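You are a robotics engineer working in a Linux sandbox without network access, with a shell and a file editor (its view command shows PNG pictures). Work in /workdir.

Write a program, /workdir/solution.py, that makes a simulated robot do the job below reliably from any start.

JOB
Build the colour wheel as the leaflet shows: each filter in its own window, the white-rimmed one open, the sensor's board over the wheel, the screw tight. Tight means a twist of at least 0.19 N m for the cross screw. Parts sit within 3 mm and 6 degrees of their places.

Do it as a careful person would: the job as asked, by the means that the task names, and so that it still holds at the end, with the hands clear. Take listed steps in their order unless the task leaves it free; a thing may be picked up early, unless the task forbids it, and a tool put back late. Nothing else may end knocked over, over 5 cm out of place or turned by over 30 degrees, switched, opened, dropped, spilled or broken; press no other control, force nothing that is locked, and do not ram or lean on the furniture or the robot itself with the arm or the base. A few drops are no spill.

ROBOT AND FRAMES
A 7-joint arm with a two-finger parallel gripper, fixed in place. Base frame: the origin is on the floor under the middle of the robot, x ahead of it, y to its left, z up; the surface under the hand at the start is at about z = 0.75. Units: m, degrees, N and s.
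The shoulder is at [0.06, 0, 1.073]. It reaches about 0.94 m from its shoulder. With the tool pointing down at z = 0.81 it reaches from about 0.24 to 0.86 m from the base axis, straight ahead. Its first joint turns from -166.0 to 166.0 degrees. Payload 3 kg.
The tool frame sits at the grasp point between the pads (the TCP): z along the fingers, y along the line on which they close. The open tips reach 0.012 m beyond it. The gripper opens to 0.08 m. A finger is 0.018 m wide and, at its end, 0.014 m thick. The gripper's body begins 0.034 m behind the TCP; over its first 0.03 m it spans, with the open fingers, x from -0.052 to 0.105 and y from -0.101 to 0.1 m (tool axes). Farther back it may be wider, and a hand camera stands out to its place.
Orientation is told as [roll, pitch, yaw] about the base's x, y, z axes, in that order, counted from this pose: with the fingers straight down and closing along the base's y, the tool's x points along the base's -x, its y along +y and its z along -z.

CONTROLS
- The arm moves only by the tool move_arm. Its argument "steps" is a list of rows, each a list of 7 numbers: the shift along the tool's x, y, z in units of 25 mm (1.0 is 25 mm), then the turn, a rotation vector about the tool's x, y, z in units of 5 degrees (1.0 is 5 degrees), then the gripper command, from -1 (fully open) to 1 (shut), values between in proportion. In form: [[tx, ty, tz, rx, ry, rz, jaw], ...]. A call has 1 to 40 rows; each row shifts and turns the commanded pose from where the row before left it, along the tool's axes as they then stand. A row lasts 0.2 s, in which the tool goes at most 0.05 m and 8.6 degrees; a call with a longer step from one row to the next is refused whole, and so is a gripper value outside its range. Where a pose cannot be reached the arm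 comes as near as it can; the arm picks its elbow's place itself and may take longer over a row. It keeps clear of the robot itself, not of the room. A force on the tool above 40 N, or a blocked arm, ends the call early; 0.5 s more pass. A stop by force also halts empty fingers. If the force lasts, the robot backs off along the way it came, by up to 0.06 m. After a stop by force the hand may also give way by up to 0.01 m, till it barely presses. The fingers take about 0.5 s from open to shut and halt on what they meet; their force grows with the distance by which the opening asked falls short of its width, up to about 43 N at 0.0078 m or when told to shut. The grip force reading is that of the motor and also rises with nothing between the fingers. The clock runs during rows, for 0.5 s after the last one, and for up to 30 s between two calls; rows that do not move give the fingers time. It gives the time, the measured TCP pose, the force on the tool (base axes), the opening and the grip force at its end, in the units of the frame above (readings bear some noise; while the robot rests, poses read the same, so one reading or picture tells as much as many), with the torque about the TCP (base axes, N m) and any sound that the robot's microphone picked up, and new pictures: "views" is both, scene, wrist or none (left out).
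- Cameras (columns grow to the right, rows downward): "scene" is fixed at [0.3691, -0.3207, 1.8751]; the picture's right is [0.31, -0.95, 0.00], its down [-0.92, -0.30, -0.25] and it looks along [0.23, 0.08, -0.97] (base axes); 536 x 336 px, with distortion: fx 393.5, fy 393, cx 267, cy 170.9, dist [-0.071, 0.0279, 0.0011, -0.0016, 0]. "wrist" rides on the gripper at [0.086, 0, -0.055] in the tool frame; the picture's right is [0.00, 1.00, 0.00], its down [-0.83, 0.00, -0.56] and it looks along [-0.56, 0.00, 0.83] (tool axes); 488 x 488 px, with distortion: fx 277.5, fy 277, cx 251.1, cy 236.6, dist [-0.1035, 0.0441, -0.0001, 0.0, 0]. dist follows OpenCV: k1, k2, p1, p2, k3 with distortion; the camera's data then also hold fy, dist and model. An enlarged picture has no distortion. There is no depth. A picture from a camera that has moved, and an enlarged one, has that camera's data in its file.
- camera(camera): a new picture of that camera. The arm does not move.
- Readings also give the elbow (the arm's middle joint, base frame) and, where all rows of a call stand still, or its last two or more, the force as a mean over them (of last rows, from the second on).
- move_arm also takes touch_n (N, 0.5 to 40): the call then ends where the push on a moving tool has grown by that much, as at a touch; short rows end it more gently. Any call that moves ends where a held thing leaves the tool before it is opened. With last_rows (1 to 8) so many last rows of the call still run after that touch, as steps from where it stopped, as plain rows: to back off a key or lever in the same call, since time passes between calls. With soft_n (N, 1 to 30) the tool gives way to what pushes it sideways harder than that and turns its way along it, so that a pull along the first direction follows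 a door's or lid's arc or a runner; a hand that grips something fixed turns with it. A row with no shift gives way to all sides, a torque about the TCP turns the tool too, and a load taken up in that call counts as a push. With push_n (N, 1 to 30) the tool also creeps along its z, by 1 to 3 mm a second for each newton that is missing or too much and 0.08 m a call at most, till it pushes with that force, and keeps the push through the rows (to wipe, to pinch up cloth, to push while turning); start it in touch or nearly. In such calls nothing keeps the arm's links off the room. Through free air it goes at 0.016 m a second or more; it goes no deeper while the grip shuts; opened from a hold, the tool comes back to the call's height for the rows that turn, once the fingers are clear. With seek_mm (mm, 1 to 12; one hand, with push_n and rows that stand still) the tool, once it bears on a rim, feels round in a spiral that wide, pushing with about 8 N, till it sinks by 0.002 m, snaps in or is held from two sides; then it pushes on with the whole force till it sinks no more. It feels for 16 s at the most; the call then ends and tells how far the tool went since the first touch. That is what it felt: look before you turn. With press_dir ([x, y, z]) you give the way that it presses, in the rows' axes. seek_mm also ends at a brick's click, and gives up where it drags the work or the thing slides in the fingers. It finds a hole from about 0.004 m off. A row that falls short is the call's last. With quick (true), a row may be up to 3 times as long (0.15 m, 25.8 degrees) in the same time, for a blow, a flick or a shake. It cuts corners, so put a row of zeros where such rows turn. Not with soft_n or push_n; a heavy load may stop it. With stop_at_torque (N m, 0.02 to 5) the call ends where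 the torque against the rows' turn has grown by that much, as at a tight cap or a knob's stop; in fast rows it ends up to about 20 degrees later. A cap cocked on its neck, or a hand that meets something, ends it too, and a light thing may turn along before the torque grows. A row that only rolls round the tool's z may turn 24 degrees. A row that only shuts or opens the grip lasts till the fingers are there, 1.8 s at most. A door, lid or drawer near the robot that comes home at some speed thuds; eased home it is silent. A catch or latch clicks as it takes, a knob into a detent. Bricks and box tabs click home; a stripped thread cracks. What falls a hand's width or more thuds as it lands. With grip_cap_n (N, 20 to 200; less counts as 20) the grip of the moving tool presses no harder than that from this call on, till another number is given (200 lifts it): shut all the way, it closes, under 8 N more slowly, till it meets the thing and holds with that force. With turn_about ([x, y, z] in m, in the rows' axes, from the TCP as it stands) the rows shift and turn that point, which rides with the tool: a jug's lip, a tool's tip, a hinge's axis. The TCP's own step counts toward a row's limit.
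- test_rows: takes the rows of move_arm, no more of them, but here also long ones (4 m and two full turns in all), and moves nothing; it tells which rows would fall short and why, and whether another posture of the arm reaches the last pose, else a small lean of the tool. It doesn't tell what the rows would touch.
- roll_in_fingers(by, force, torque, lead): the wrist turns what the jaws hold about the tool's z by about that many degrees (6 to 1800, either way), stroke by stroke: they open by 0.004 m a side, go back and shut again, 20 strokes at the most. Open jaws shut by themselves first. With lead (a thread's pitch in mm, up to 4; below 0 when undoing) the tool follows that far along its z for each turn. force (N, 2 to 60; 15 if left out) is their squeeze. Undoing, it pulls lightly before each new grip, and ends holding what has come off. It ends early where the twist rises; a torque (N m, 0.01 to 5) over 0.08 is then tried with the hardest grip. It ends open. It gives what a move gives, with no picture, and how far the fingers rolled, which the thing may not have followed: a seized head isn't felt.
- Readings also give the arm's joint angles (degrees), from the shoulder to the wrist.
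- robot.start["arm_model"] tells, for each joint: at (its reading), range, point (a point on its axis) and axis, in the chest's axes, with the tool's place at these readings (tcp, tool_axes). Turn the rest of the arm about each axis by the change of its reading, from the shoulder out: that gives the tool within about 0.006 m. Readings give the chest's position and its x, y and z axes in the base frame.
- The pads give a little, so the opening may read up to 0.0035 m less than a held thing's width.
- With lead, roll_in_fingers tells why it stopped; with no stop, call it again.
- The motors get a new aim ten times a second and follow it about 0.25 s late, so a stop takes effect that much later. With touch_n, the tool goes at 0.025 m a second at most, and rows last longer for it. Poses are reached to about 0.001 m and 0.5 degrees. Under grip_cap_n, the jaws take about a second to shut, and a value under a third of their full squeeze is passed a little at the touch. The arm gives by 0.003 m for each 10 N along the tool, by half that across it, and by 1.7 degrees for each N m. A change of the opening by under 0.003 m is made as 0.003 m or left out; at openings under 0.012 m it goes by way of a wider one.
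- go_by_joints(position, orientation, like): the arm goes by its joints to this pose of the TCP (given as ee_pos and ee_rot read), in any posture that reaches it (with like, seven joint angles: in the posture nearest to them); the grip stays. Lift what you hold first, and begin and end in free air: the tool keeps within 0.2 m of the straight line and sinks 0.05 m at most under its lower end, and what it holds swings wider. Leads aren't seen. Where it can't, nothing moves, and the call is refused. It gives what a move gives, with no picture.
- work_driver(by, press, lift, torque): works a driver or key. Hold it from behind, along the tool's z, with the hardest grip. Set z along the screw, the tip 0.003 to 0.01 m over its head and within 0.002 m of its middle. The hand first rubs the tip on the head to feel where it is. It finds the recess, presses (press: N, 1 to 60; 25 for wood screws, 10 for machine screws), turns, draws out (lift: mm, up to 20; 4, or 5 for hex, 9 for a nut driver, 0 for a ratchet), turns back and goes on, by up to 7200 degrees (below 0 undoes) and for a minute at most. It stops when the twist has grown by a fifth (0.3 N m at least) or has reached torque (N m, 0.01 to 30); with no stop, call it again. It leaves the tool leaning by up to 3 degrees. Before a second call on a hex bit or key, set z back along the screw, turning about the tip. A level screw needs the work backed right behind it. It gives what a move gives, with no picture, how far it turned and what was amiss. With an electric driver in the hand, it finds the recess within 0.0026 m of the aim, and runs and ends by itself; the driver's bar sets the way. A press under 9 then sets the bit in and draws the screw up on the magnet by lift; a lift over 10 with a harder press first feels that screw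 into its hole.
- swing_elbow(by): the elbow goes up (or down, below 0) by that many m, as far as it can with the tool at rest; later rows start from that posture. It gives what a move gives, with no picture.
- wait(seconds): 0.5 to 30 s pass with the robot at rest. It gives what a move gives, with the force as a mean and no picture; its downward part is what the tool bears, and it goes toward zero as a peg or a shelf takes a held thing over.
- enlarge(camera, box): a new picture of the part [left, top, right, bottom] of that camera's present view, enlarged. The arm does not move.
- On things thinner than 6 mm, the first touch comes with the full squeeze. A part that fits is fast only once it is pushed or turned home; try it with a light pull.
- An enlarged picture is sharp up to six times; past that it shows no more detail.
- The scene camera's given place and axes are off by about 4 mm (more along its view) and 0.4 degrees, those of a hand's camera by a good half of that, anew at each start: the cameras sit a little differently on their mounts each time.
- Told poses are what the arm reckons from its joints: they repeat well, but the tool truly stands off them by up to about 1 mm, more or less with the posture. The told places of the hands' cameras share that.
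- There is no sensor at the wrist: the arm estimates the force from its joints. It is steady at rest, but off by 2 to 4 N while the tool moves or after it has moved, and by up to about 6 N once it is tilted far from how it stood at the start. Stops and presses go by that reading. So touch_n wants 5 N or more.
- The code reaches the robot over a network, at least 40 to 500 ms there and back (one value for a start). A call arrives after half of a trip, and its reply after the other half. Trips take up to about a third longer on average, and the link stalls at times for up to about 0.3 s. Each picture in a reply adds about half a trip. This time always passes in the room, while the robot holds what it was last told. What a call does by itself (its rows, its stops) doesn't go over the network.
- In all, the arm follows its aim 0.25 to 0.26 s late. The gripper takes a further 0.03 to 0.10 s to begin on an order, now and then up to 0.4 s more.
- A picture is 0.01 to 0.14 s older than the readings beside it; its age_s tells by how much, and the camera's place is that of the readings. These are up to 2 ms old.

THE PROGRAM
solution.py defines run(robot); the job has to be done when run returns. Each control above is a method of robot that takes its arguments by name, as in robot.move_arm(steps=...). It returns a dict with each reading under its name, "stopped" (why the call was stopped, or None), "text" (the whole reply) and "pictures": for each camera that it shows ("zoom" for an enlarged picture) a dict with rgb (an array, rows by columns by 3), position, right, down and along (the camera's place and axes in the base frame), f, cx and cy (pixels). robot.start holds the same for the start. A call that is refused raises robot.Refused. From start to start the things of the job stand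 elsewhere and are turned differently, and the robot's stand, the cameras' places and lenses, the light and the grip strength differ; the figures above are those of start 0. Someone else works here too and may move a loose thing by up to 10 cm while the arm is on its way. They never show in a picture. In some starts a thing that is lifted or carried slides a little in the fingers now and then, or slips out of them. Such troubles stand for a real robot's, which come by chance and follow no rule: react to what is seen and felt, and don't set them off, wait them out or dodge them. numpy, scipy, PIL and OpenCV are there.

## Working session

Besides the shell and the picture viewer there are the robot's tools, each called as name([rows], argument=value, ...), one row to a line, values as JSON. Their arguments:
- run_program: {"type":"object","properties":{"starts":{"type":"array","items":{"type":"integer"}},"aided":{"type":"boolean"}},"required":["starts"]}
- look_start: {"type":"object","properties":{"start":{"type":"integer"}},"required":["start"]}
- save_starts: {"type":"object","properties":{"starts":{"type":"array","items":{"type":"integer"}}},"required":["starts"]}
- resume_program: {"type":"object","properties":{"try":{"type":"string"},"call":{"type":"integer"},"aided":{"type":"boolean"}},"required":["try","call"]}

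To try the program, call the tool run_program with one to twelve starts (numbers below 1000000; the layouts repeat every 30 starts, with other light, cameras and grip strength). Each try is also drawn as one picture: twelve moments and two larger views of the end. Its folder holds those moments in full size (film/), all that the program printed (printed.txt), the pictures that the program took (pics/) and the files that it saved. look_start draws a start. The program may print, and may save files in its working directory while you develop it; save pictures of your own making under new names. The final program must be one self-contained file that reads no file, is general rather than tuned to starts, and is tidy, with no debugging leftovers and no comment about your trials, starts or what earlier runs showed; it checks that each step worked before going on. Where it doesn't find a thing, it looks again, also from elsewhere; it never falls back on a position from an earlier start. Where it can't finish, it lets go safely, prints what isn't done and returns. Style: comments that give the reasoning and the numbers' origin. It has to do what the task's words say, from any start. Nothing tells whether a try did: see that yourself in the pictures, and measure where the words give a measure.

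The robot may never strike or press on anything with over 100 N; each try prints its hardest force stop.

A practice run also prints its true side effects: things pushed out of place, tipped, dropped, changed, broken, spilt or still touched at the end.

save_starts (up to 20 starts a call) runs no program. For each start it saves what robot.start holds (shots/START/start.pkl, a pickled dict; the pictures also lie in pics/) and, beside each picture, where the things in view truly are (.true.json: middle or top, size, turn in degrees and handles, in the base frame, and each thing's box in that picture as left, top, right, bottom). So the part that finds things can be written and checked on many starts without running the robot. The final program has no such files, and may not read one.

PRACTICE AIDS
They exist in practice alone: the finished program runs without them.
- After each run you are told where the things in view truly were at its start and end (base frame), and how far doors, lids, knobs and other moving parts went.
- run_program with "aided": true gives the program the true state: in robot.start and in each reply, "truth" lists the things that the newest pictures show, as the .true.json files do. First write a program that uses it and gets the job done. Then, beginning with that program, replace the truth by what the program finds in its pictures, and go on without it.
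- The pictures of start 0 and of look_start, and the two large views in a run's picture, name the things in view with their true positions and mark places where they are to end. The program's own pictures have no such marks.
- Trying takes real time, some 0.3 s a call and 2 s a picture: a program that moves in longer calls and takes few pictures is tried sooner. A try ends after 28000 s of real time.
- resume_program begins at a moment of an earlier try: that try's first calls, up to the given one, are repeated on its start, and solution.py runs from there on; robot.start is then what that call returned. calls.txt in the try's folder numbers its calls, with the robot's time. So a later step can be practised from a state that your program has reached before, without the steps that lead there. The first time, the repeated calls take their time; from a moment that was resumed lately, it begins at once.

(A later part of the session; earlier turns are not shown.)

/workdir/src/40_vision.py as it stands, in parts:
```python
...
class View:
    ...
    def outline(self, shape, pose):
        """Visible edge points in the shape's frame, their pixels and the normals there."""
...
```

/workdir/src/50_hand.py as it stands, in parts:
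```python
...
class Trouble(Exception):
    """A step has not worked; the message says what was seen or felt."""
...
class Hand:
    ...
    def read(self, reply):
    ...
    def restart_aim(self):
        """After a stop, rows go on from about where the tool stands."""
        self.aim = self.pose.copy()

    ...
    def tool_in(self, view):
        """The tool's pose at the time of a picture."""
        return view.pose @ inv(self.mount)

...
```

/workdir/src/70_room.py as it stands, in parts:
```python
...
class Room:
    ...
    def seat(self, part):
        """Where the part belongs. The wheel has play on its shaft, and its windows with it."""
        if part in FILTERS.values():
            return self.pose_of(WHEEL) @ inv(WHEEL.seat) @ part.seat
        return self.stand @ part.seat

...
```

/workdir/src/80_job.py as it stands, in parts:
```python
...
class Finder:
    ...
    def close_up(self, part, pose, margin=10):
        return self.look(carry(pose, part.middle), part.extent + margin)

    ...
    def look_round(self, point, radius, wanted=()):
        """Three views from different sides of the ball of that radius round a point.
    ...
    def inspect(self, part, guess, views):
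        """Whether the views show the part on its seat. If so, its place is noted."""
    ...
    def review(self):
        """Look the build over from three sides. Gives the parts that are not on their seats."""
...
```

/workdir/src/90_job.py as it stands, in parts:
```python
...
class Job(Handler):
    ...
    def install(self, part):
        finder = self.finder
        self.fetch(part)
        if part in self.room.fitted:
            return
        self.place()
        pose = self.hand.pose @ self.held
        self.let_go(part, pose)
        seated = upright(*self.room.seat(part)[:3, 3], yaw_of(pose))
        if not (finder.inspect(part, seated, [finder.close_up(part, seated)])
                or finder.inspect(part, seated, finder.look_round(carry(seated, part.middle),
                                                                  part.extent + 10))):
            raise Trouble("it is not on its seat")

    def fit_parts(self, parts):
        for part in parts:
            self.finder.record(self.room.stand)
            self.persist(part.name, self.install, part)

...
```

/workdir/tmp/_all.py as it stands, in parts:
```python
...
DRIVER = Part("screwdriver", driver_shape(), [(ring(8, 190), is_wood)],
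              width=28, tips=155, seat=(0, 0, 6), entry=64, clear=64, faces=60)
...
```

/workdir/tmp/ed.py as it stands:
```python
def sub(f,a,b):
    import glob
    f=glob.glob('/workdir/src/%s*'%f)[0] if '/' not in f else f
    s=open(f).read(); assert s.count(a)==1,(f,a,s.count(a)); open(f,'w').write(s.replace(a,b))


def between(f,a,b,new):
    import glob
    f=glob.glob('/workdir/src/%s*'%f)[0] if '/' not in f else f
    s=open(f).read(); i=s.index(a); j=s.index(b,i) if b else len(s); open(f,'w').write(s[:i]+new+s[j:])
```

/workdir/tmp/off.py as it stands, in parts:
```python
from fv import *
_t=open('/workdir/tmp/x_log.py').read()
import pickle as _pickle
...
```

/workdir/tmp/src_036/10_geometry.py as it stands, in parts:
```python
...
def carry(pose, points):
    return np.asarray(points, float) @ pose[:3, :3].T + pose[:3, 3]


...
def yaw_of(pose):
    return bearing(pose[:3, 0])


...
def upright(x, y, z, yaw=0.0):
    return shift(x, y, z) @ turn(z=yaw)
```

```bash
cd /workdir && cat src/80_job*
```

```text
# ----------------------------------------------------------------------------
# Looking round.
# ----------------------------------------------------------------------------

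LOOKOUT = TABLE + 325           # the hand passes over everything here; the leaflet is 280 high
LEVEL = [4, 4, 1, 0, 0, 6]      # slack of a fit for something whose tilt is known


class Finder:
    """Moves the hand camera about to learn where things are."""

    def __init__(self, hand, room):
        self.hand, self.room = hand, room
        self.records = []

    def look(self, point=None, radius=None):
        """A picture in which the known things hide what is behind them."""
        view = self.hand.look(point, radius)
        view.blockers += [thing for thing in self.room.known() if thing[0] is not FOOT]
        return view

    def close_up(self, part, pose, margin=10):
        return self.look(carry(pose, part.middle), part.extent + margin)

    def look_out(self, angle, radius):
        """Bring the camera high above a spot, tilted so that it looks nearly straight down."""
        hand = self.hand

        def go(out):
            goal = tool_pose([*(hand.shoulder + out * heading(angle))[:2], LOOKOUT], angle, -15)
            if self.room.stand is None:
                high = shift(z=max(0, LOOKOUT - hand.aim[2, 3])) @ hand.aim
                hand.move(hand.between(high, goal, 45), rest=2)
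            else:
                self.room.travel(goal, margin=25)

        if abs(hand.elbow_drift) > 35:
            go(540)     # the upper arm stands nearly upright, so the hand hardly moves with it
            hand.centre_elbow()
        go(np.clip(radius, 430, 700))

    def look_over(self, point):
        out = (point - self.hand.shoulder)[:2]
        self.look_out(bearing(out), length(out) + 40)

    def look_round(self, point, radius, wanted=()):
        """Three views from different sides of the ball of that radius round a point.

        The sides are chosen so that the fewest of the wanted points are hidden.
        """
        hand, room, views = self.hand, self.room, []
        out = (point - hand.shoulder)[:2]
        above = [*(hand.shoulder[:2] + unit(out) * min(length(out), 760)),
                 point[2] + max(70, 1.2 * radius)]
        tools = {aside: room.raised(tool_pose(above, bearing(out) + aside), 25)
                 for aside in range(-75, 176, 25)}
        hidden = {aside: sum(room.hidden(spot, (tool @ hand.mount)[:3, 3]) for spot in wanted)
                  for aside, tool in tools.items()}
        sides = min(itertools.combinations(tools, 3),
                    key=lambda three: sum(map(hidden.get, three)) - min(*np.diff(three), 75) / 15)
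        hand.opening = FULL_GAP
        for aside in sides[::-1] if hand.wound > hand.twist(tools[sides[1]]) else sides:
            room.travel(room.raised(tools[aside], 25))
            views.append(self.look(point, radius))
        return views

    def stations(self, aside=0.0):
        """Lookouts that cover the table in two sweeps; a view is some 60 degrees of arc wide."""
        hand = self.hand
        first, last = table_bearings(hand.robot.start["pictures"]["scene"], hand.shoulder)
        angles = np.linspace(first, last, int((last - first) / 32) + 2) + aside
        if bearing(hand.pose[:3, 3] - hand.shoulder) > angles.mean():
            angles = angles[::-1]
        return [(angle, 570) for angle in angles] + [(angle, 700) for angle in angles[::-1]]

    def survey(self):
        """Find the stand, what must not be touched, and whatever lies about."""
        room, views = self.room, []
        for aside in (0, 16, -8):
            for station in self.stations(aside):
                self.look_out(*station)
                views.append(self.hand.look())
            chart = Chart(views)
            if room.stand is None:
                room.stand = chart.stand()
            if room.stand is not None:
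                break
        else:
            raise Trouble("the stand with the motor's shaft is nowhere to be seen")
        room.table = chart.table()
        found = {LEAFLET: chart.leaflet(room.stand),
                 BLOCK: chart.solid(BLOCK_WITH_DRIVER, is_wood),
                 BIN: chart.solid(BIN, is_bin),
                 HOLDER: next(iter(chart.patches(is_wood, 10, (52, 40), count=1)), None)}
        room.fixtures.update({shape: pose for shape, pose in found.items() if pose is not None})
        if BLOCK in room.fixtures:
            room.fixtures.setdefault(DRIVER.shape, room.fixtures[BLOCK] @ DRIVER.seat)
        blobs = [blob for view in views for blob in room.notice(view)]
        room.blobs = []
        for blob in sorted(blobs, key=lambda blob: blob.range):
            if all(length(blob.place - other.place) > 10 or blob.size > 1.3 * other.size
                   for other in room.blobs):
                room.blobs.append(blob)

    def align_camera(self):
        """Calibrate the camera's direction on the stand's plate, a large and sharp target."""
        hand, stand, middle = self.hand, self.room.stand, [*np.mean(PLATE, axis=0), PLATE_TOP]
        views = self.look_round(carry(stand, middle), 135)
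        for _ in range(2):      # its place and its direction are each found given the other
            hand.calibrate()
            for view in views:
                view.pose = view.told @ hand.correction
            fits = [fit([view], STAND, stand, [5, 5, 3, 1, 1, 1], 4, middle) for view in views]
            if min(share for _, share in fits) > 0.5:
                hand.align(views, [carry(pose, middle) for pose, _ in fits])

    def record(self, *poses):
        """Take views of the things at these poses, to tell later what has fallen onto them."""
        self.records = []
        for pose in poses:
            self.look_over(pose[:3, 3])
            self.records.append(self.hand.look())

    def recognise(self, part, place):
        """The part's pose if an enlarged picture shows it standing there on the table."""
        view = self.close_up(part, shift(*place), 20)
        step = max(0.8, part.radius / 25)
        poses = [upright(*place, yaw) for yaw in range(0, part.period or 1, 8)]
        guesses = search([view], part.shape, poses, grid(14 + part.radius / 5, step), step, 5)
        pose, share = best_fit([view], part.shape, guesses, LEVEL)
        if share < 0.55 or place[2] > TABLE + 2:
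            return None
        if part is WHEEL:
            pose = by_white_rim(view, pose)
        # From afar its direction is seen better than its range, which the table's height gives.
        pose[:3, 3] = view.on_plane(view.project(pose[:3, 3]), TABLE)
        return pose if painted(view, part, pose) else None

    def pin_down(self, part, place):
        """The part's pose if views from three sides show it lying there, any way round."""
        middle = place + HALF_HEIGHT * UP
        views = self.look_round(middle, part.extent + 20, middle + ring(part.size / 3, 0))
        return find_fallen(views, part, middle)

    def prospects(self, part, last_seen, aside):
        """Views and what they show: of where the part or its like was seen, of what it may
        have fallen onto, then of all the table.
        """
        hand, room = self.hand, self.room
        likely = sorted(room.blobs, key=lambda blob: blob.unlike(part))[:3]
        for place in [blob.place for blob in likely] if last_seen is None else [last_seen]:
            self.look_over(place)
            view = hand.look(np.r_[place[:2], TABLE], 140 + part.extent)
            yield view, room.notice(view)
        for before in self.records if last_seen is not None else ():
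            room.travel(hand.tool_in(before), margin=25)
            view = hand.look()
            yield view, find_changes(before, view, room.known())
            if part in FILTERS.values():
                its_colour = part.paint[0][1](*hsv(view.rgb))
                yield view, gather_blobs(view, view.open & its_colour, room.known())
        for station in self.stations(aside):
            self.look_out(*station)
            view = hand.look()
            yield view, room.notice(view)

    def find(self, part, last_seen=None):
        """The part's pose. One that has not been handled or missed yet most likely stands."""
        passes = [(self.recognise, 1.5, 0), (self.pin_down, 1.3, 16), (self.pin_down, 2.5, -8)]
        for identify, limit, aside in passes[last_seen is not None:]:
            tried = []
            for view, blobs in self.prospects(part, last_seen, aside):
                for blob in sorted(blobs, key=lambda blob: blob.unlike(part))[:4]:
                    if blob.unlike(part) > limit or any(length(blob.place - place) < 4
                                                        for place in tried):
                        continue
                    tried.append(blob.place)
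                    pose = identify(part, blob.place)
                    if pose is not None:
                        self.room.notice(view, [(part.shape, pose)])
                        self.room.forget(part, pose)
                        return pose
        raise Trouble("it is nowhere to be seen")

    def confirm(self, part, pose):
        """Measure a part from close by, just before it is gripped."""
        view = self.close_up(part, pose)
        if len(view.outline(part.shape, pose)[0]) < 40:
            return pose         # hidden from here, so the last measurement has to do
        guesses = search([view], part.shape, [pose], grid(6, 0.6), 0.6)
        pose, share = best_fit([view], part.shape, guesses, LEVEL, 1.5, part.middle, True)
        if share < 0.4 or part in FILTERS.values() and not painted(view, part, pose):
            raise Trouble("it is no longer where it was")
        return pose

    def inspect(self, part, guess, views):
        """Whether the views show the part on its seat. If so, its place is noted."""
        play = WHEEL_PLAY if part is WHEEL else 0
        turned = [guess @ turn(z=yaw) for yaw in range(-2 * play, 2 * play + 1, 2)]
        guesses = search(views, part.shape, turned, grid(2.5, 0.5), 0.5) + [guess]
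        tilt = 0 if part is SCREW else 2    # its hole holds it upright
        slack = [1, 1, 1, tilt, tilt, 3 if part.period else 0]
        pose, share = best_fit(views, part.shape, guesses, slack, 1.5, part.middle)
        coloured_right = part not in FILTERS.values() or any(painted(view, part, pose)
                                                             for view in views)
        return share > 0.4 and coloured_right and self.room.accept(part, pose)

    def review(self):
        """Look the build over from three sides. Gives the parts that are not on their seats."""
        room = self.room
        views = self.look_round(carry(room.stand, [25, 0, FLAT_TOP]), 105)
        room.stand = fit(views, STAND, room.stand, [2, 2, 1, 0.3, 0.3, 0.4])[0]
        # The wheel's height vouches for the hidden spacer, and the screw is measured close up.
        return [part for part in PARTS if part in room.fitted and part not in (SPACER, SCREW)
                and not self.inspect(part, room.pose_of(part), views)]

    def find_socket(self, socket, yaw):
        """Measure the tool block or the holder anew, and search the table if it has gone.

        Gives the screwdriver's pose, with that yaw, if it stands in there.
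        """
        room = self.room
        name, _, bottom, _ = SOCKETS[socket]
        for _ in range(3):
            pose = room.fixtures.get(socket)
            if pose is not None:
                views = self.look_round(carry(pose, 100 * UP), 125)
                turned = [pose @ turn(z=by) for by in range(-12, 13, 3)]
                guesses = search(views, socket, turned, grid(20, 2), 2)
                pose, share = best_fit(views, socket, guesses, LEVEL, reach=3)
                if share > 0.5:
                    break
            self.survey()
        else:
            raise Trouble(f"the {name} is nowhere to be seen")
        room.fixtures[socket] = pose
        foot = upright(*carry(pose, bottom * UP), yaw_of(pose) if yaw is None else yaw)
        leaning = [foot @ turn(*by) for by in grid(7, 0.7)]     # as far as the holes allow
        guesses = search(views, DRIVER.shape, leaning, np.zeros((1, 3)), 2)
        pose, share = best_fit(views, DRIVER.shape, guesses, [1, 1, 1, 2, 2, 0])
        return pose if share > 0.5 and any(painted(view, DRIVER, pose) for view in views) else None


# ----------------------------------------------------------------------------
# Picking up, carrying and setting down.
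# ----------------------------------------------------------------------------

class Handler:
    """Grips parts and moves them about."""

    def __init__(self, robot):
        self.robot = robot
        self.hand = Hand(robot)
        self.room = Room(self.hand)
        self.finder = Finder(self.hand, self.room)
        self.part = None        # what is in the fingers
        self.held = np.eye(4)   # and its pose in the tool's frame
        self.last_seen = {}     # part: where it was when it was last reached for or carried

    def choose_grip(self, pose, grips):
        """The first of the grips that the arm itself finds in reach."""
        return next((grip for grip in grips[:12] if self.hand.can_reach(pose @ grip.tool)), None)

    def go(self, goal):
        """Take the hand, and at half speed the part in it, to a pose in free air."""
        load = carry(self.held, self.part.cloud) if self.part else None
        if not self.room.travel(goal, load):
            raise Trouble(self.hand.reply["stopped"] or "the hand did not get where it was to go")

    def steer(self, goal, tolerance=0.3):
        """Bring the tool gently to a pose, as exactly as its sticking joints allow.

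        What counts is the place of the held part's foot, or else of the TCP. Each correction
        scatters by up to 1 mm, so the demand is eased a little from one to the next.
        """
        hand, foot = self.hand, self.held[:3, 3]
        for easing in np.linspace(0, 0.5, 11):
            if not hand.move([goal], pace=5, rest=2, touch_n=12):
                self.room.snags.append(goal)
                raise Trouble(hand.reply["stopped"] or "the hand met something in its way")
            miss = carry(goal, foot) - carry(hand.pose, foot)
            if length(miss * [1, 1, 0.5]) < tolerance + easing:
                break
            goal = shift(*miss) @ hand.pose

    def rise(self, height):
        self.hand.move([shift(z=height) @ self.hand.aim], pace=8, rest=2)

    def lower(self, tool):
        """Go straight down to a pose's height or a touch. Tells how far above it that ended."""
        hand = self.hand
        hand.move([shift(z=tool[2, 3] - hand.aim[2, 3]) @ hand.aim], pace=2, rest=2, touch_n=8)
        return hand.pose[2, 3] - tool[2, 3]

    def reach_round(self, part, pose, grip):
        """Bring the open fingers round the part, looking again on the way. Gives its pose."""
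        self.last_seen[part] = carry(pose, part.middle)
        self.hand.opening = grip.opening
        self.go(hover(part, pose, pose @ grip.tool))
        pose = self.finder.confirm(part, pose)
        self.steer(hover(part, pose, pose @ grip.tool), 2.0)
        self.steer(pose @ grip.tool, 0.6)
        return pose

    def grasp(self, part, pose, grip):
        hand = self.hand
        pose = self.reach_round(part, pose, grip)
        if grip.opening == FULL_GAP:        # one finger sweeps the part along, so go slowly
            for opening in np.arange(FULL_GAP - 7, part.width, -7):
                hand.set_jaw(opening, rest=1)
        hand.set_jaw(0)
        if abs(hand.gap - grip.width) > 5:
            hand.set_jaw(grip.opening)
            raise Trouble("the jaws have not closed on it as they should")
        self.part, self.held = part, inv(hand.pose) @ pose @ grip.tool @ inv(grip.shut)

    def holds(self):
        return self.part is not None and self.hand.gap > self.part.width / 3

    def measure_held(self):
        """See how the part sits in the fingers; it may have slid since it was last seen."""
        hand, part = self.hand, self.part
        if not self.holds():
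            raise Trouble("it is not in the fingers")
        views = [self.finder.close_up(part, hand.pose @ self.held, 12)]
        tool = hand.tool_in(views[0])
        if part is DRIVER:      # its tip matters most, and is small in a picture of the whole
            views.append(self.finder.look(carry(tool, self.held[:3, 3]), 25))
        slack = [1, 1, 1, 3, 3, 3 if part.period else 0]
        pivot = carry(inv(self.held), PADS)
        fine = min(4.0, 100 / part.extent)      # a tilt that moves its edges by under 2 mm
        # First a small slide is looked for, then a large one. The pads let it turn about their y.
        for slide, step, swing in ((5, 0.5, 5), (12, 1.0, 30)):
            angles = itertools.product(grid(4, fine, UP[None])[:, 2], grid(swing, fine, UP[None])[:, 2])
            tilted = [tool @ about_pads(x, y) @ self.held for x, y in angles]
            guesses = search(views, part.shape, tilted, grid(slide, step, tool[:3, [0, 2]].T), step)
            pose, share = best_fit(views, part.shape, guesses + [tool @ self.held], slack,
                                   2 * step, pivot)
            if share > 0.6:
                break
        if share < 0.4:
            raise Trouble("it does not sit in the fingers as it was gripped")
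        self.held = inv(tool) @ pose

    def measure_below(self, shape, pose, mouth, slack, play=0):
        """Measure what the held part goes onto from where the hand is, which cancels its errors.

        Gives None if that is not to be seen. It may have turned by `play`.
        """
        views = [self.finder.look(), self.finder.look(mouth, 30)]
        for view in views:
            view.blockers.append((self.part.shape, self.hand.tool_in(view) @ self.held))
        turned = [pose @ turn(z=yaw) for yaw in range(-play, play + 1)]
        guesses = search(views[:1], shape, turned, grid(5, 0.7), 0.7) + [pose]
        pose, share = best_fit(views, shape, guesses, slack, pivot=carry(inv(pose), mouth))
        return pose if share > 0.4 else None

    def let_go(self, part, pose):
        hand = self.hand
        hand.set_jaw(max(hand.gap, part.width) + PLAY)
        self.part, self.held = None, np.eye(4)
        self.last_seen[part] = carry(pose, part.middle)
        hand.move([hover(part, pose, hand.aim, 14)], pace=12, rest=2)

    def best_turn(self, seat):
        """Of the turns in which the held part fits a seat, the best that the arm can reach."""
        part = self.part
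        eases = [self.room.ease(seat @ turned @ inv(self.held), part.width + PLAY)
                 for turned in part.turns]
        for best in np.argsort(eases)[::-1][:8]:
            tool = seat @ part.turns[best] @ inv(self.held)
            if eases[best] > -15 and self.hand.can_reach(shift(z=part.clear + 14) @ tool, tool):
                return part.turns[best]
        return None

    def park(self):
        """Set the held part down on a free spot, as upright as the grip allows.

        A part that is upside down is laid on its side first, and so is the screwdriver.
        """
        hand, room, part = self.hand, self.room, self.part
        lean, wish = lean_of(inv(self.held)), hand.wound
        if abs(lean) > 55:      # it will lie on its side; crosswise, it can be taken from both ends
            wish = np.copysign(90, wish)
        if abs(lean) > 100 or part is DRIVER:
            lean -= 90 if lean > -20 else -90
        load = np.vstack([carry(self.held, part.corners), finger_cloud(part.width)])
        for spot in room.free_spots(carry(hand.pose, PADS), min(part.extent + 45, 120))[:12]:
            for twist in sorted(range(-110, 111, 22), key=lambda twist: abs(twist - wish)):
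                tool = hand.posed(spot, twist, np.zeros(3)) @ turn(y=-np.clip(lean, *LOW_LEANS))
                tool = shift(z=TABLE - carry(tool, load)[:, 2].min()) @ tool
                pose = tool @ self.held
                if room.ease(tool, hand.gap + PLAY) <= 0 or not hand.can_reach(tool):
                    continue
                if part.faces and tilt_of(pose) < 30 and not room.plain_grips(
                        part, upright(*pose[:2, 3], TABLE, yaw_of(pose)), [0], room.seat(part)):
                    continue
                self.go(shift(z=12) @ tool)
                self.lower(shift(z=-2) @ tool)
                self.let_go(part, pose)
                return
        raise Trouble("there is no free spot to set it down on")
```

```bash
cd /workdir && cat src/70_room*
```

```text
# ----------------------------------------------------------------------------
# Keeping clear: grips and ways for the hand among the things on the table.
# ----------------------------------------------------------------------------

PLAY = 10.0             # the jaws open this much wider than a part
# The hand can lean this far before its box or its camera touches: when it is close to the
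# table, and when it is at the top of the shaft.
LOW_LEANS, HIGH_LEANS = (-48, 28), (-58, 56)
DOUBT = 4.0             # the hand's body and the arm are less well known than the fingers
BODY_CLOUD = boxes_cloud(BODY_BOXES, 10)


@functools.lru_cache(maxsize=None)
def finger_cloud(gap):
    return boxes_cloud(finger_boxes(gap), 5)


class Grip:
    """A way to take a part: the jaws' opening and the tool's pose in the part's frame.

    Leaning the fingers outwards lengthens the reach, from 800 mm to 895 mm at 48 degrees.
    short, rise: the pads stop short of the part's axis, or higher up than usual.
    roll, aside: the jaws come down rolled, or wide open and to one side (-1 or 1). As
        they shut they draw the part straight, as they do when they meet flat faces askew;
        `shut` is the tool's pose then.
    lying: the pose of a part that has tipped over, to keep the fingers above the table.
    """

    def __init__(self, part, yaw, lean=0, short=0, rise=0, roll=0, aside=0, lying=None):
        def tool_at(yaw, roll):
            cos, sin, _ = heading(lean)
            height = part.tips + rise + TIP * cos + (PAD - 2) * abs(sin)    # rounded corners
            tool = tool_pose(UP * height - heading(yaw) * (PADS[2] * sin + short), yaw, lean)
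            tool = tool @ about_pads(x=roll)
            if lying is not None:
                lowest = carry(lying @ tool, finger_cloud(part.width + PLAY))[:, 2].min()
                tool = shift(*max(0, TABLE + 0.5 - lowest) * lying[2, :3]) @ tool
            across = carry(inv(tool), part.corners[part.corners[:, 2] > part.tips])[:, 1]
            return tool @ shift(y=(across.max() + across.min()) / 2), np.ptp(across)

        self.askew = wrap(yaw, part.faces) if part.faces else 0
        self.shut, self.width = tool_at(yaw - self.askew, 0)
        tool, width = tool_at(yaw, roll)
        self.opening = FULL_GAP if aside else width + PLAY
        self.tool = tool @ shift(y=aside * (self.opening - width - PLAY) / 2)
        self.cost = (abs(self.askew) / 5 + abs(short) / 2 + abs(rise) / 3 + abs(roll) / 3
                     + 4 * abs(aside))
        # How much of the part's height lies between the pads, in mm.
        flat = part.width / 3 if part.faces == 90 else 0
        flank = (np.outer(np.arange(part.tips, part.height - 1, 0.25), UP)
                 - heading(yaw - self.askew) * np.clip(short, -flat, flat))
        self.overlap = (np.abs(carry(inv(self.shut), flank) - PADS).max(1) < PAD - 0.5).sum() / 4


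def hover(part, pose, tool, room=8.0):
    """The tool's pose lifted till the fingertips are clear above the part."""
    tips = carry(tool, finger_cloud(part.width))[:, 2].min()
    return shift(z=carry(pose, part.corners)[:, 2].max() + room - tips) @ tool


class Room:
    """What is known to stand on the table."""

    def __init__(self, hand):
        self.hand = hand
        self.table = None
        self.stand = None
        self.fixtures = {}      # shape: pose
        self.fitted = {}        # part: its pose in the frame of its seat
        self.blobs = []         # whatever lies about loose
        self.snags = []         # tool poses on the way to which the hand met something unknown

    def known(self):
        return [*self.fixtures.items(), (STAND, self.stand), (FOOT, self.stand),
                *((part.shape, self.pose_of(part)) for part in self.fitted)]

    def seat(self, part):
        """Where the part belongs. The wheel has play on its shaft, and its windows with it."""
        if part in FILTERS.values():
            return self.pose_of(WHEEL) @ inv(WHEEL.seat) @ part.seat
        return self.stand @ part.seat

    def pose_of(self, part):
        return self.seat(part) @ self.fitted[part]

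    def accept(self, part, pose):
        """Count the part as fitted if it is seated well within the job's 3 mm and 6 degrees."""
        off = inv(self.seat(part)) @ pose
        x, y, z = carry(off, part.middle) - part.middle
        if part is SCREW:       # it sinks as it is turned
            z -= np.clip(z, -SCREW_TRAVEL, 0)
        twist = abs(wrap(yaw_of(off), part.period)) if part.period else 0
        if length([x, y, z]) > 2.4 or max(tilt_of(off), twist - WHEEL_PLAY * (part is WHEEL)) > 5:
            return False
        self.fitted[part] = off
        return True

    def notice(self, view, recognised=()):
        """Replace the loose things that a view should show by those that it does."""
        def in_sight(blob):
            ball = blob.place + ring(blob.size / 2 + 10, 0)
            return view.shows(ball).all() and sample(
                view.open.astype(np.uint8), view.project(ball)[None]).all()

        fresh = [blob for blob in find_blobs(view, self.table, self.known() + list(recognised))
                 if length((blob.place - self.hand.shoulder)[:2]) < 930]
        self.blobs = [blob for blob in self.blobs if not in_sight(blob)] + fresh
        return fresh

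    def forget(self, part, pose):
        """Drop the blobs that were this part, which is about to be gripped."""
        self.blobs = [blob for blob in self.blobs
                      if part.shape.distance(carry(inv(pose), [blob.place + HALF_HEIGHT * UP])) > 12]

    def distance(self, points, horizon=30.0):
        """The least distance of the points from the things, if it is under the horizon."""
        low, high = points.min(0) - horizon, points.max(0) + horizon
        least = horizon
        for shape, pose in self.known() + [(blob.shape, shift(*blob.place)) for blob in self.blobs]:
            corners = carry(pose, shape.bounds)
            if (corners.max(0) > low).all() and (corners.min(0) < high).all():
                least = min(least, shape.distance(carry(inv(pose), points)).min())
        return least

    def clearance(self, tool, opening, load=None, doubt=DOUBT):
        """How much room the hand has at a pose. `load`: points of a held part."""
        fingers = finger_cloud(round(opening))
        body = carry(tool, BODY_CLOUD)
        return min(self.distance(carry(tool, fingers if load is None else np.r_[fingers, load])),
                   self.distance(body) - doubt, body[:, 2].min() - TABLE - DOUBT,
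                   self.distance(self.hand.arm(tool), 100) - ARM_RADIUS - doubt)

    def ease(self, tool, opening, doubt=DOUBT):
        """How good a pose is for work: roomy, and well inside the arm's and last joint's range.

        Below zero it is of no use. The first 2 mm of room matter most, and 7 mm are enough.
        """
        twist = abs(self.hand.twist(tool))
        leeway = min(self.hand.spare_reach(tool) - 3, (TWIST_LIMIT - twist) / 2)
        if leeway > -30:
            leeway = min(leeway, self.clearance(tool, opening, doubt=doubt) - 0.5)
        return (min(leeway, 7) + 4 * min(leeway, 2)) * (1 - twist / 400)

    def reach_above(self, part, tool):
        """The reach to spare once the tool has lifted the part clear."""
        return self.hand.spare_reach(shift(z=part.clear + 15) @ tool)

    def hidden(self, point, eye):
        return any(shape.hides(carry(inv(pose), [point]), carry(inv(pose), eye))[0]
                   for shape, pose in self.known())

    def rate(self, part, pose, grip, doubt=DOUBT):
        """A grip's ease, and what it costs in risks and in further handling."""
        tool = pose @ grip.tool
        fingers = carry(tool, finger_cloud(round(grip.opening)))
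        graze = min(fingers[:, 2].min() - TABLE,
                    part.shape.distance(carry(inv(pose), fingers)).min())
        ease = min(self.ease(tool, grip.opening, doubt), 30 * graze, 10 * (grip.overlap - 2.5),
                   5 * self.reach_above(part, tool))
        cost = grip.cost + length(swing_of(tool)) / 6
        if ease > 0:        # the fingers also need room to come straight down, and to shut
            swept = [fingers + height * UP for height in (10, 20, 30)]
            swept += [carry(tool, finger_cloud(gap))
                      for gap in range(part.width, round(grip.opening), 12)]
            ease = min(ease, 10 * self.distance(np.vstack(swept)))
            eye = (hover(part, pose, tool) @ self.hand.mount)[:3, 3]
            cost += 4 * self.hidden(carry(pose, part.middle), eye)
            cost += 12 * any(length(as_six(inv(snag) @ tool)) < 25 for snag in self.snags)
        if tilt_of(pose) > 30:      # it should be possible to set it down upright
            lean = lean_of(grip.shut)
            cost += abs(lean - np.clip(lean, *(HIGH_LEANS if part is SCREW else LOW_LEANS)))
        return ease, cost

    def plain_grips(self, part, pose, leans, seat=None):
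        """Firm and straight grips, the best first; given a seat, those that serve there too."""
        @functools.lru_cache(maxsize=None)
        def ease_at_seat(yaw, lean):
            grip = Grip(part, yaw, lean)
            tools = [seat @ turned @ grip.tool for turned in part.turns]
            return max(min(4 * self.ease(tool, grip.opening), self.reach_above(part, tool) - 8)
                       for tool in tools)

        options = []
        for lean, yaw in itertools.product(leans, range(0, 360, part.faces or 10)):
            grip = Grip(part, yaw, lean)
            ease, cost = self.rate(part, pose, grip)
            if ease > 0 and seat is not None:
                ease = min(ease, ease_at_seat(yaw % (part.period or 10), lean))
            if ease > 0:
                options.append((ease - cost, grip))
        return [grip for _, grip in sorted(options, key=lambda option: -option[0])]

    def any_grips(self, part, pose, doubt=DOUBT):
        """Grips for a part that is far out, hemmed in or tipped over, the best first.

        The best plain grips, even if of no use, are improved by small random changes.
        """
        steps = np.array([5, 4, 2, 2, 6, 1])
        # Only a squat thing that stands on the table can be drawn along by the jaws.
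        sideways = part not in (SCREW, DRIVER) and tilt_of(pose) < 15 and pose[2, 3] < TABLE + 5
        limits = [720, 180, 14, 10, 12 * sideways, sideways]

        @functools.lru_cache(maxsize=None)
        def rated(*numbers):
            grip = Grip(part, *numbers, lying=pose if tilt_of(pose) > 30 else None)
            if ((np.abs(numbers) > limits).any() or abs(grip.askew) > part.faces / 3.3
                    or length(swing_of(pose @ grip.tool)) > 66):
                return -np.inf, -np.inf, grip
            ease, cost = self.rate(part, pose, grip, doubt)
            return ease - cost / (1 if ease > 0 else 5) + 1000 * (ease > 0), ease, grip

        starts = itertools.product(range(0, 360, part.faces or 15), range(-170, 180, 10), [0], [0],
                                   [0], [0])
        dice, options = np.random.default_rng(len(self.snags)), []
        for best in sorted(starts, key=lambda numbers: -rated(*numbers)[0])[:10]:
            for _ in range(250):
                trial = tuple(best + steps * dice.integers(-2, 3, 6) * (dice.random(6) < 0.4))
                if rated(*trial)[0] > rated(*best)[0]:
                    best = trial
            options.append(rated(*best))
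        options.sort(key=lambda option: -option[0])
        grips = [grip for _, ease, grip in options if ease > 0]
        # As a last resort, count on the hand's rounded corners and on its stopping at a touch.
        return grips if grips or doubt < 0 else self.any_grips(part, pose, -3.0)

    def free_spots(self, near, radius):
        """Spots on the table, in easy reach, with that much room round them; the nearest first."""
        spots = [np.r_[(self.hand.shoulder + out * heading(angle))[:2], TABLE]
                 for out in range(480, 741, 40) for angle in range(-140, 141, 4)]
        return sorted((spot for spot in spots
                       if cv2.pointPolygonTest(self.table, tuple(spot[:2]), True) > radius + 60
                       and self.distance(spot[None], radius) >= radius),
                      key=lambda spot: length(spot - near))

    def raised(self, tool, margin, load=None):
        """The pose, lifted till the hand and its load have that margin.

        They also keep above the height of the parts, in case one has been moved unseen.
        """
        tips = finger_cloud(round(self.hand.gap))
        lowest = carry(tool, tips if load is None else np.r_[tips, load])[:, 2].min()
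        for rise in np.arange(max(0, TABLE + 32 - lowest), 400, 8):
            if self.clearance(shift(z=rise) @ tool, self.hand.gap, load) >= margin:
                break
        return shift(z=rise) @ tool

    def way(self, goal, load, margin):
        """Poses that lead straight up, across above all in between, and down to the goal."""
        poses = self.hand.between(self.hand.aim, goal, 20)
        heights = [self.raised(pose, margin, load)[2, 3] for pose in poses]
        # No dips on the way, and each height is gained a step before it is needed.
        heights = ndimage.maximum_filter1d(heights, 3, mode="nearest")
        heights = np.minimum(np.maximum.accumulate(heights),
                             np.maximum.accumulate(heights[::-1])[::-1])
        return [shift(z=z - pose[2, 3]) @ pose for pose, z in zip(poses, heights)] + [goal]

    def travel(self, goal, load=None, margin=14.0):
        """Take the hand that way, at half speed with a load. Tells whether it got there."""
        self.hand.bend_elbow()
        return self.hand.move(self.way(goal, load, margin), 45 if load is None else 25, rest=2)
```

```bash
cd /workdir && cat src/50_hand*
```

```text
# ----------------------------------------------------------------------------
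# The arm and its camera.
# ----------------------------------------------------------------------------

FINGERS_DOWN = np.diag([-1.0, 1.0, -1.0, 1.0])
TIP = 11.8              # the fingertips reach this far beyond the TCP
HEEL = -5.7             # and the pads begin here
PAD = 9.0               # half of a finger's width
PADS = UP * (TIP + HEEL) / 2      # between the pads' middles
FULL_GAP = 80.0
STICTION = np.array([0.4, 0.4, 0.4, 0.2, 0.2, 0.2])
TWIST_LIMIT = 140.0     # the last joint turns 166 degrees each way, and the elbow uses up some
# The hand camera in the tool's frame as the robot tells it; calibration corrects it.
TOLD_MOUNT = shift(85.6, 0, -53.75) @ turn(y=-34.22) @ turn(z=90)


class Trouble(Exception):
    """A step has not worked; the message says what was seen or felt."""


def tool_pose(point, yaw, lean=0.0):
    """The camera faces along `yaw`; a lean swings the fingers on in that direction."""
    return shift(*point) @ turn(z=yaw) @ turn(y=-lean) @ FINGERS_DOWN


def lean_of(pose):
    return float(np.degrees(np.arctan2(-pose[2, 0], -pose[2, 2])))


def about_pads(x=0.0, y=0.0, z=0.0):
    return shift(*PADS) @ turn(x, y, z) @ shift(*-PADS)


def swing_of(pose):
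    """The shortest turn from straight down to the tool's z: a rotation vector in its axes."""
    axis = np.cross(-UP, pose[:3, 2]) @ pose[:3, :3]
    return unit(axis) * np.degrees(np.arctan2(length(axis), -pose[2, 2]))


def finger_boxes(gap):
    """x, y and z ranges in the tool's frame: the pads, and the fingers that splay behind them."""
    return [(x, sorted(side * (gap / 2 + np.array(y))), z) for side in (-1, 1)
            for x, y, z in [((-PAD, PAD), (0, 14.5), (HEEL, TIP)), ((-10, 10), (8, 21), (-16, HEEL)),
                            ((-11, 11), (14, 27), (-28, -16)), ((-11, 11), (8, 27), (-38, -28))]]


PALM = ((-21, 21), (-102, 102), (-100, -34))
BODY_BOXES = [PALM,
              ((-30, 30), (-100, 100), (-115, -65)),
              ((-52, -25), (-18, 18), (-88, -46)),      # the box opposite the camera
              ((73, 106), (-15, 15), (-86, -49)),       # the camera
              ((30, 73), (-6, 6), (-100, -68))]         # its bracket
ARM_RADIUS = 61.0       # it is about 55 mm thick, but the arm picks its elbow's place itself
# From the wrist joint along the forearm and to its left, where it has a housing and a strut.
FOREARM = np.array([(0, -10), (0, 35), (0, 75), (60, 70), (120, 55), (170, 25), (170, -5),
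                    (220, 0), (270, 0), (320, 0)])


def open_pads():
    """The edges of the fully opened pads that face the camera."""
    shape = Shape(0.5)
    end = 9.2       # their corners are rounded, and so seem to end short of the tips
    for side in (-1, 1):
        inner, outer, heel = side * (FULL_GAP / 2 + np.array([1.5, 9.3, 8.4]))
        for x, z in [(8.9, end), (8.9, HEEL), (-8.9, HEEL)]:
            shape.line([x, inner, z], [x, heel, z])
        shape.line([8.9, outer, end], [8.9, outer, HEEL]).line([3, heel, HEEL], [-8.9, heel, HEEL])
    return shape


class Hand:
    """Moves the tool through poses and takes pictures with its camera."""

    def __init__(self, robot):
        self.robot = robot
        model = robot.start["arm_model"]
        joints = 1000 * np.array(model["point"])
        self.shoulder = joints[0] + 1000 * np.array(robot.start["chest position"])
        self.upper_arm = length(joints[3] - joints[1])
        self.forearm = length(joints[5] - joints[3])
        to_tcp = 1000 * np.array(model["tcp"]) - joints[5]
        self.wrist_back = float(to_tcp @ model["axis"][6])
        self.wrist_aside = float(np.sqrt(to_tcp @ to_tcp - self.wrist_back ** 2))
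        # The forearm's axis passes above the elbow joint, by this angle as seen from the wrist.
        self.crank = float(np.arccos(unit(joints[5] - joints[3]) @ model["axis"][4]))
        bend = np.arccos(unit(joints[3] - joints[1]) @ unit(joints[5] - joints[3]))
        self.straight_elbow = model["at"][3] - float(np.degrees(bend))
        # The last joint turns against the yaw; this yaw is the middle of its range.
        self.easy_twist = -float(np.mean(model["range"][6]))
        self.lens = robot.start["pictures"]["wrist"]
        self.correction = np.eye(4)
        # The told places of tool and camera disagree by about 1 mm, the same all
        # over the table. The camera's are taken, as things are found with them.
        self.offset = np.zeros(3)
        self.opening = FULL_GAP
        self.read(robot.start)
        self.offset = (told_pose(self.lens) - self.pose @ TOLD_MOUNT)[:3, 3]
        self.read(robot.start)
        self.restart_aim()

    def read(self, reply):
        self.reply = reply
        self.pose = shift(*(1000 * np.array(reply["ee_pos"]) + self.offset))
        self.pose[:3, :3] = Rotation.from_euler("xyz", reply["ee_rot"], degrees=True).as_matrix()
        self.pose = self.pose @ FINGERS_DOWN
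        self.gap = 1000 * reply["finger_gap"]
        self.wound = -reply["joint angles"][6] - self.easy_twist
        self.force = np.array(reply.get("mean force", reply["contact_force"]))
        return reply

    def restart_aim(self):
        """After a stop, rows go on from about where the tool stands."""
        self.aim = self.pose.copy()

    def wrist(self, pose):
        """Where the wrist joint is when the arm stretches out to a tool pose."""
        back = pose[:3, 3] - self.wrist_back * pose[:3, 2]
        inward = self.shoulder - back
        return back + self.wrist_aside * unit(inward - (inward @ pose[:3, 2]) * pose[:3, 2])

    def spare_reach(self, pose):
        return self.upper_arm + self.forearm - length(self.wrist(pose) - self.shoulder)

    def arm(self, pose):
        """Middles of balls of ARM_RADIUS that fill the wrist and the forearm, elbow up."""
        axis = pose[:3, 2]
        back, wrist = pose[:3, 3] - self.wrist_back * axis, self.wrist(pose)
        for _ in range(3):
            span = length(self.shoulder - wrist)
            inward = (self.shoulder - wrist) / span
            cos = (self.forearm ** 2 + span ** 2 - self.upper_arm ** 2) / (2 * self.forearm * span)
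            rise = np.arccos(min(cos, 1.0)) + self.crank
            along = np.cos(rise) * inward + np.sin(rise) * unit(UP - inward[2] * inward)
            wrist = back + self.wrist_aside * unit(along - (along @ axis) * axis)
        left = unit(np.cross(axis, along))
        return np.vstack([back + 45 * axis, back, wrist + FOREARM @ np.array([along, left])])

    def twist(self, pose):
        """About how far the last joint is from the middle of its range at a pose."""
        yaw = yaw_of(pose @ turn(*-swing_of(pose)) @ FINGERS_DOWN)
        return wrap(yaw - bearing(pose[:3, 3] - self.shoulder) - self.easy_twist)

    def posed(self, point, twist, swing):
        yaw = twist + self.easy_twist + bearing(point - self.shoulder)
        return tool_pose(point, yaw) @ turn(*swing)

    def between(self, start, end, spacing=30.0):
        """Poses along the straight line, turning the way that the last joint allows."""
        a, b = (np.r_[p[:3, 3], self.twist(p), swing_of(p)] for p in (start, end))
        a[3] = self.wound + wrap(a[3] - self.wound)
        n = int(max(length(b[:3] - a[:3]) / spacing, length(b[3:] - a[3:]) / 16)) + 1
        path = np.linspace(a, b, n + 1)
        out = path[:, :2] - self.shoulder[:2]
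        radii = np.linalg.norm(out, axis=1, keepdims=True)
        # The line is bent outwards where it would pass close by the robot's own column,
        # and inwards where the tool's lean on the way would overstretch the arm.
        path[:, :2] += unit(out) * np.maximum(0, min(400, radii[0, 0], radii[-1, 0]) - radii)
        spare = np.array([[self.spare_reach(self.posed(v[:3], v[3], v[4:]))] for v in path])
        path[:, :2] -= unit(out) * np.maximum(0, min(25, spare[0, 0], spare[-1, 0]) - spare)
        return [self.posed(v[:3], v[3], v[4:]) for v in path]

    def rows(self, aims):
        jaw = float(1 - 2 * self.opening / FULL_GAP)
        return [[*map(float, as_six(inv(a) @ b) / [25, 25, 25, 5, 5, 5]), jaw]
                for a, b in zip(aims, aims[1:])]

    def can_reach(self, goal, *further):
        reply = self.robot.test_rows(steps=self.rows([*self.between(self.aim, goal, 80), *further]))
        return not reply.get("would fall short")

    def move(self, poses, pace=45.0, rest=0, **options):
        """Go through the poses, `pace` mm a row at most, then stand for `rest` rows.

        Tells whether the tool went all the way.
        """
        aims = [self.aim]
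        for pose in poses:
            start, way = aims[-1], as_six(inv(aims[-1]) @ pose)
            n = int(max(length(way[:3]) / pace, length(way[3:]) / 8.4)) + 1
            aims += [start @ nudge(way * (i + 1) / n) for i in range(n)]
        aims += [aims[-1]] * rest
        for first in range(0, len(aims) - 1, 40):
            part = aims[first:first + 41]
            reply = self.read(self.robot.move_arm(steps=self.rows(part), **options))
            self.aim = nudge(as_six(part[-1]))      # keeps rounding errors from piling up
            if reply["stopped"] or "out of reach" in reply["text"] or "leant on" in reply["text"]:
                self.restart_aim()
                return False
        if rest and poses:
            # Rows are relative, so the robot's aim drifts from the one reckoned here. At rest
            # the tool is off its aim only by what the joints' friction leaves.
            off = as_six(inv(self.pose) @ self.aim) / 2
            self.aim = self.pose @ nudge(np.clip(off, -STICTION, STICTION))
        return True

    def repose(self, point, joints):
        """Go by the joints to a point, turned as now, in the posture nearest to those angles."""
        self.read(self.robot.go_by_joints(position=((point - self.offset) / 1000).tolist(),
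                                          orientation=self.reply["ee_rot"], like=joints))
        self.restart_aim()

    def bend_elbow(self):
        """At full stretch the elbow can pass its dead point, and rows do not bring it back."""
        joints, point = list(self.reply["joint angles"]), self.pose[:3, 3]
        if joints[3] < self.straight_elbow + 3:
            joints[3] = self.straight_elbow + 25
            self.repose(point + 20 * heading(bearing(self.shoulder - point)), joints)

    @property
    def elbow_drift(self):
        """How far the first joint is turned from the hand's direction. Rows let this grow."""
        return self.reply["joint angles"][0] - bearing(self.pose[:3, 3] - self.shoulder)

    def centre_elbow(self):
        first, second, _, fourth, _, sixth, last = self.reply["joint angles"]
        self.repose(self.pose[:3, 3],
                    [first - self.elbow_drift, abs(second), 0.0, fourth, 0.0, sixth, last])

    def set_jaw(self, opening, rest=2):
        self.opening = float(np.clip(opening, 0, FULL_GAP))
        self.move([], rest=rest)

    @property
    def mount(self):
        return TOLD_MOUNT @ self.correction

    def look(self, point=None, radius=None):
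        """A picture of the ball of that radius round the point, or of all in view."""
        side = self.lens["rgb"].shape[0]
        middle, half = np.full(2, side / 2), side / 2
        if point is not None:
            x, y, z = carry(inv(self.pose @ self.mount), point)
            z = max(z, 20.0)
            r2 = min((x * x + y * y) / z ** 2, 2.0)
            bend = 1 + self.lens["dist"][0] * r2 + self.lens["dist"][1] * r2 ** 2
            # Enlarging more than six times shows no more detail.
            half = np.clip(self.lens["f"] * radius / z * np.sqrt(1 + r2), side / 12, side / 2)
            middle = [self.lens["cx"], self.lens["cy"]] + self.lens["f"] * bend * np.r_[x, y] / z
            middle = np.clip(middle, half, side - half)
        frame = [float(v) for v in (*(middle - half), *(middle + half))]
        view = View(self.robot.enlarge(camera="wrist", box=frame)["pictures"]["zoom"],
                    self.correction)
        own = boxes_shape(finger_boxes(self.gap) + [((-21, 21), (-102, 102), (-70, -34))])
        view.blockers.append((own, self.tool_in(view)))
        # The margin covers the camera's misplacement, some 3 mm, before it is calibrated.
        view.open &= ~ndimage.binary_dilation(view.silhouette(own, self.tool_in(view)),
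                                              iterations=14)
        return view

    def tool_in(self, view):
        """The tool's pose at the time of a picture."""
        return view.pose @ inv(self.mount)

    def calibrate(self):
        """Find where the camera truly sits, from how it sees the open pads."""
        view, pads = self.look(self.pose[:3, 3], 65), open_pads()
        view.blockers.clear()
        # It is off by some 2 mm across its view, and by twice that along it.
        offsets = grid(8, 0.8, (view.pose[:3, :3] * [1, 1, 2]).T)
        guesses = search([view], pads, [self.tool_in(view)], offsets, 0.8)
        tool, share = best_fit([view], pads, guesses, [3, 3, 3, 0, 0, 0.3], reach=0.8)
        if share > 0.4:
            self.correction = inv(TOLD_MOUNT) @ inv(tool) @ view.pose

    def align(self, views, points):
        """Find how the camera is truly turned, from where it has seen one point ahead of the tool.

        A camera that is askew sees that point go round in a circle as the tool turns.
        """
        tools = [self.tool_in(view) for view in views]
        terms = np.vstack([np.c_[tool[:2, :2], np.eye(2)] for tool in tools])
        x, y = np.linalg.lstsq(terms, np.array(points)[:, :2].ravel(), rcond=None)[0][:2]
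        lever = (carry(inv(tools[0]), points[0]) - PADS)[2]
        back = about_pads(np.degrees(y / lever), np.degrees(-x / lever))
        self.correction = inv(TOLD_MOUNT) @ back @ self.mount
```

```bash
cd /workdir && cat > tmp/e.py <<'EOF'
import sys; sys.path.insert(0,'/workdir/tmp')
from ed import *
between('90','''        seated = upright(*self.room.seat(part)[:3, 3], yaw_of(pose))''','''    def fit_parts''','''        seated = upright(*self.room.seat(part)[:3, 3], yaw_of(pose))
        if finder.inspect(part, seated, [finder.close_up(part, seated)]):
            return
        finder.review()     # a filter may have turned the wheel as it went in
        seated = upright(*self.room.seat(part)[:3, 3], yaw_of(pose))
        views = finder.look_round(carry(seated, part.middle), part.extent + 10)
        if not finder.inspect(part, seated, views):
            raise Trouble("it is not on its seat")

''')
sub('80','''        tool = hand.tool_in(views[0])
        if part is DRIVER: ''','''        tool = hand.tool_in(views[0])
        if len(views[0].outline(part.shape, tool @ self.held)[0]) < 10:
            return              # hidden from here, so the last measurement has to do
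        if part is DRIVER: ''')
sub('50','''        """Go by the joints to a point, turned as now, in the posture nearest to those angles."""
        self.read(self.robot.go_by_joints(position=((point - self.offset) / 1000).tolist(),
                                          orientation=self.reply["ee_rot"], like=joints))
        self.restart_aim()
''','''        """Go by the joints to a point, turned as now, in the posture nearest to those angles.

        If the arm declines, it stays as it is.
        """
        with contextlib.suppress(self.robot.Refused):
            self.read(self.robot.go_by_joints(position=((point - self.offset) / 1000).tolist(),
                                              orientation=self.reply["ee_rot"], like=joints))
            self.restart_aim()
''')
EOF
python3 tmp/e.py; head -30 src/10_geometry.py; sed -n '/def outline/,/^    def [a-z_]*(self/p' src/40_vision.py | head -40; grep -n "def fit" -A45 src/40_vision.py | head -70
```

```text
import functools
import itertools

import cv2
import numpy as np
from scipy import ndimage
from scipy.spatial.transform import Rotation

# ----------------------------------------------------------------------------
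# Poses. Lengths are in mm and angles in degrees; a pose is a 4 x 4 matrix.
# ----------------------------------------------------------------------------

UP = np.array([0.0, 0.0, 1.0])


def shift(x=0.0, y=0.0, z=0.0):
    pose = np.eye(4)
    pose[:3, 3] = x, y, z
    return pose


def turn(x=0.0, y=0.0, z=0.0):
    """The pose that turns by a rotation vector."""
    pose = np.eye(4)
    pose[:3, :3] = cv2.Rodrigues(np.radians([float(x), float(y), float(z)]))[0]
    return pose


def nudge(six):
    return shift(*six[:3]) @ turn(*six[3:])
    def outline(self, shape, pose):
        """Visible edge points in the shape's frame, their pixels and the normals there."""
        eye = carry(inv(pose), self.eye)
        points, tangents = shape.edges(eye)
        keep = ~shape.hides(points, eye) & self.shows(carry(pose, points), shape)
        points, tangents = points[keep], tangents[keep]
        pixels = self.project(carry(pose, points))
        along = self.project(carry(pose, points + 0.05 * tangents)) - pixels
        # An edge seen end on has no direction in the picture.
        keep = np.linalg.norm(along, axis=1) > 0.0125 * self.scale(pose[:3, 3])
        along = unit(along[keep])
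        return points[keep], pixels[keep], np.c_[-along[:, 1], along[:, 0]]

    def silhouette(self, shape, pose):
130:def fit(views, shape, pose, slack, reach=2.0, pivot=(0, 0, 0), level=False):
131-    """Draw a shape onto the edges in the views, from up to `reach` mm off.
132-
133-    `slack` tells how far the pose may plausibly move in each of its own six
134-    directions, or with `level` in the room's (mm and degrees, turning about the
135-    pivot; 0 holds it).
136-    Gives the pose and the share of the visible outline that was found.
137-    """
138-    slack = np.array(slack, float)
139-    free = slack > 0
140-    moved = np.zeros(6)
141-    finest = 1.6 / max(view.scale(carry(pose, pivot)) for view in views)
142-    share = 0.0
143-    for mm in [reach] + list(np.geomspace(max(reach, finest), finest, 6)) + [finest]:
144-        rows, gaps, weights, spans = [], [], [], []
145-        for view in views:
146-            points, pixels, normals = view.outline(shape, pose)
147-            if len(points) < 8:
148-                continue
149-            span = max(2.0, mm * view.scale(carry(pose, pivot)))
150-            gap, weight = find_edges(view, pixels, normals, span)
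151-            to_camera = inv(view.pose) @ pose
152-            local = carry(to_camera, points)
153-            pull = np.c_[normals, -(normals * local[:, :2]).sum(1) / local[:, 2]]
154-            pull = pull * view.f / local[:, 2:] @ to_camera[:3, :3]
155-            rows.append(np.c_[pull, np.radians(np.cross(points - pivot, pull))])
156-            gaps.append(gap)
157-            weights.append(weight)
158-            spans.append(np.full(len(gap), span))
159-        if not rows:
160-            return pose, 0.0
161-        rows, gaps, weights, spans = (np.concatenate(v) for v in (rows, gaps, weights, spans))
162-        axes = np.kron(np.eye(2), pose[:3, :3].T if level else np.eye(3))
163-        rows = rows @ axes
164-        change = np.zeros(6)
165-        for _ in range(3):
166-            rest = gaps - rows @ change
167-            weight = weights / (1 + (rest / (0.3 * spans)) ** 2) / (0.5 * spans) ** 2
168-            a = rows[:, free]
169-            change[free] = np.linalg.solve(
170-                a.T @ (a * weight[:, None]) + np.diag(slack[free] ** -2.0),
171-                a.T @ (weight * gaps) - moved[free] / slack[free] ** 2)
172-        moved += change
173-        pose = pose @ shift(*pivot) @ nudge(axes @ change) @ inv(shift(*pivot))
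174-        share = float(np.mean(np.minimum(1, 2 * weights) * (np.abs(gaps - rows @ change) < 1.2)))
175-    return pose, share
```

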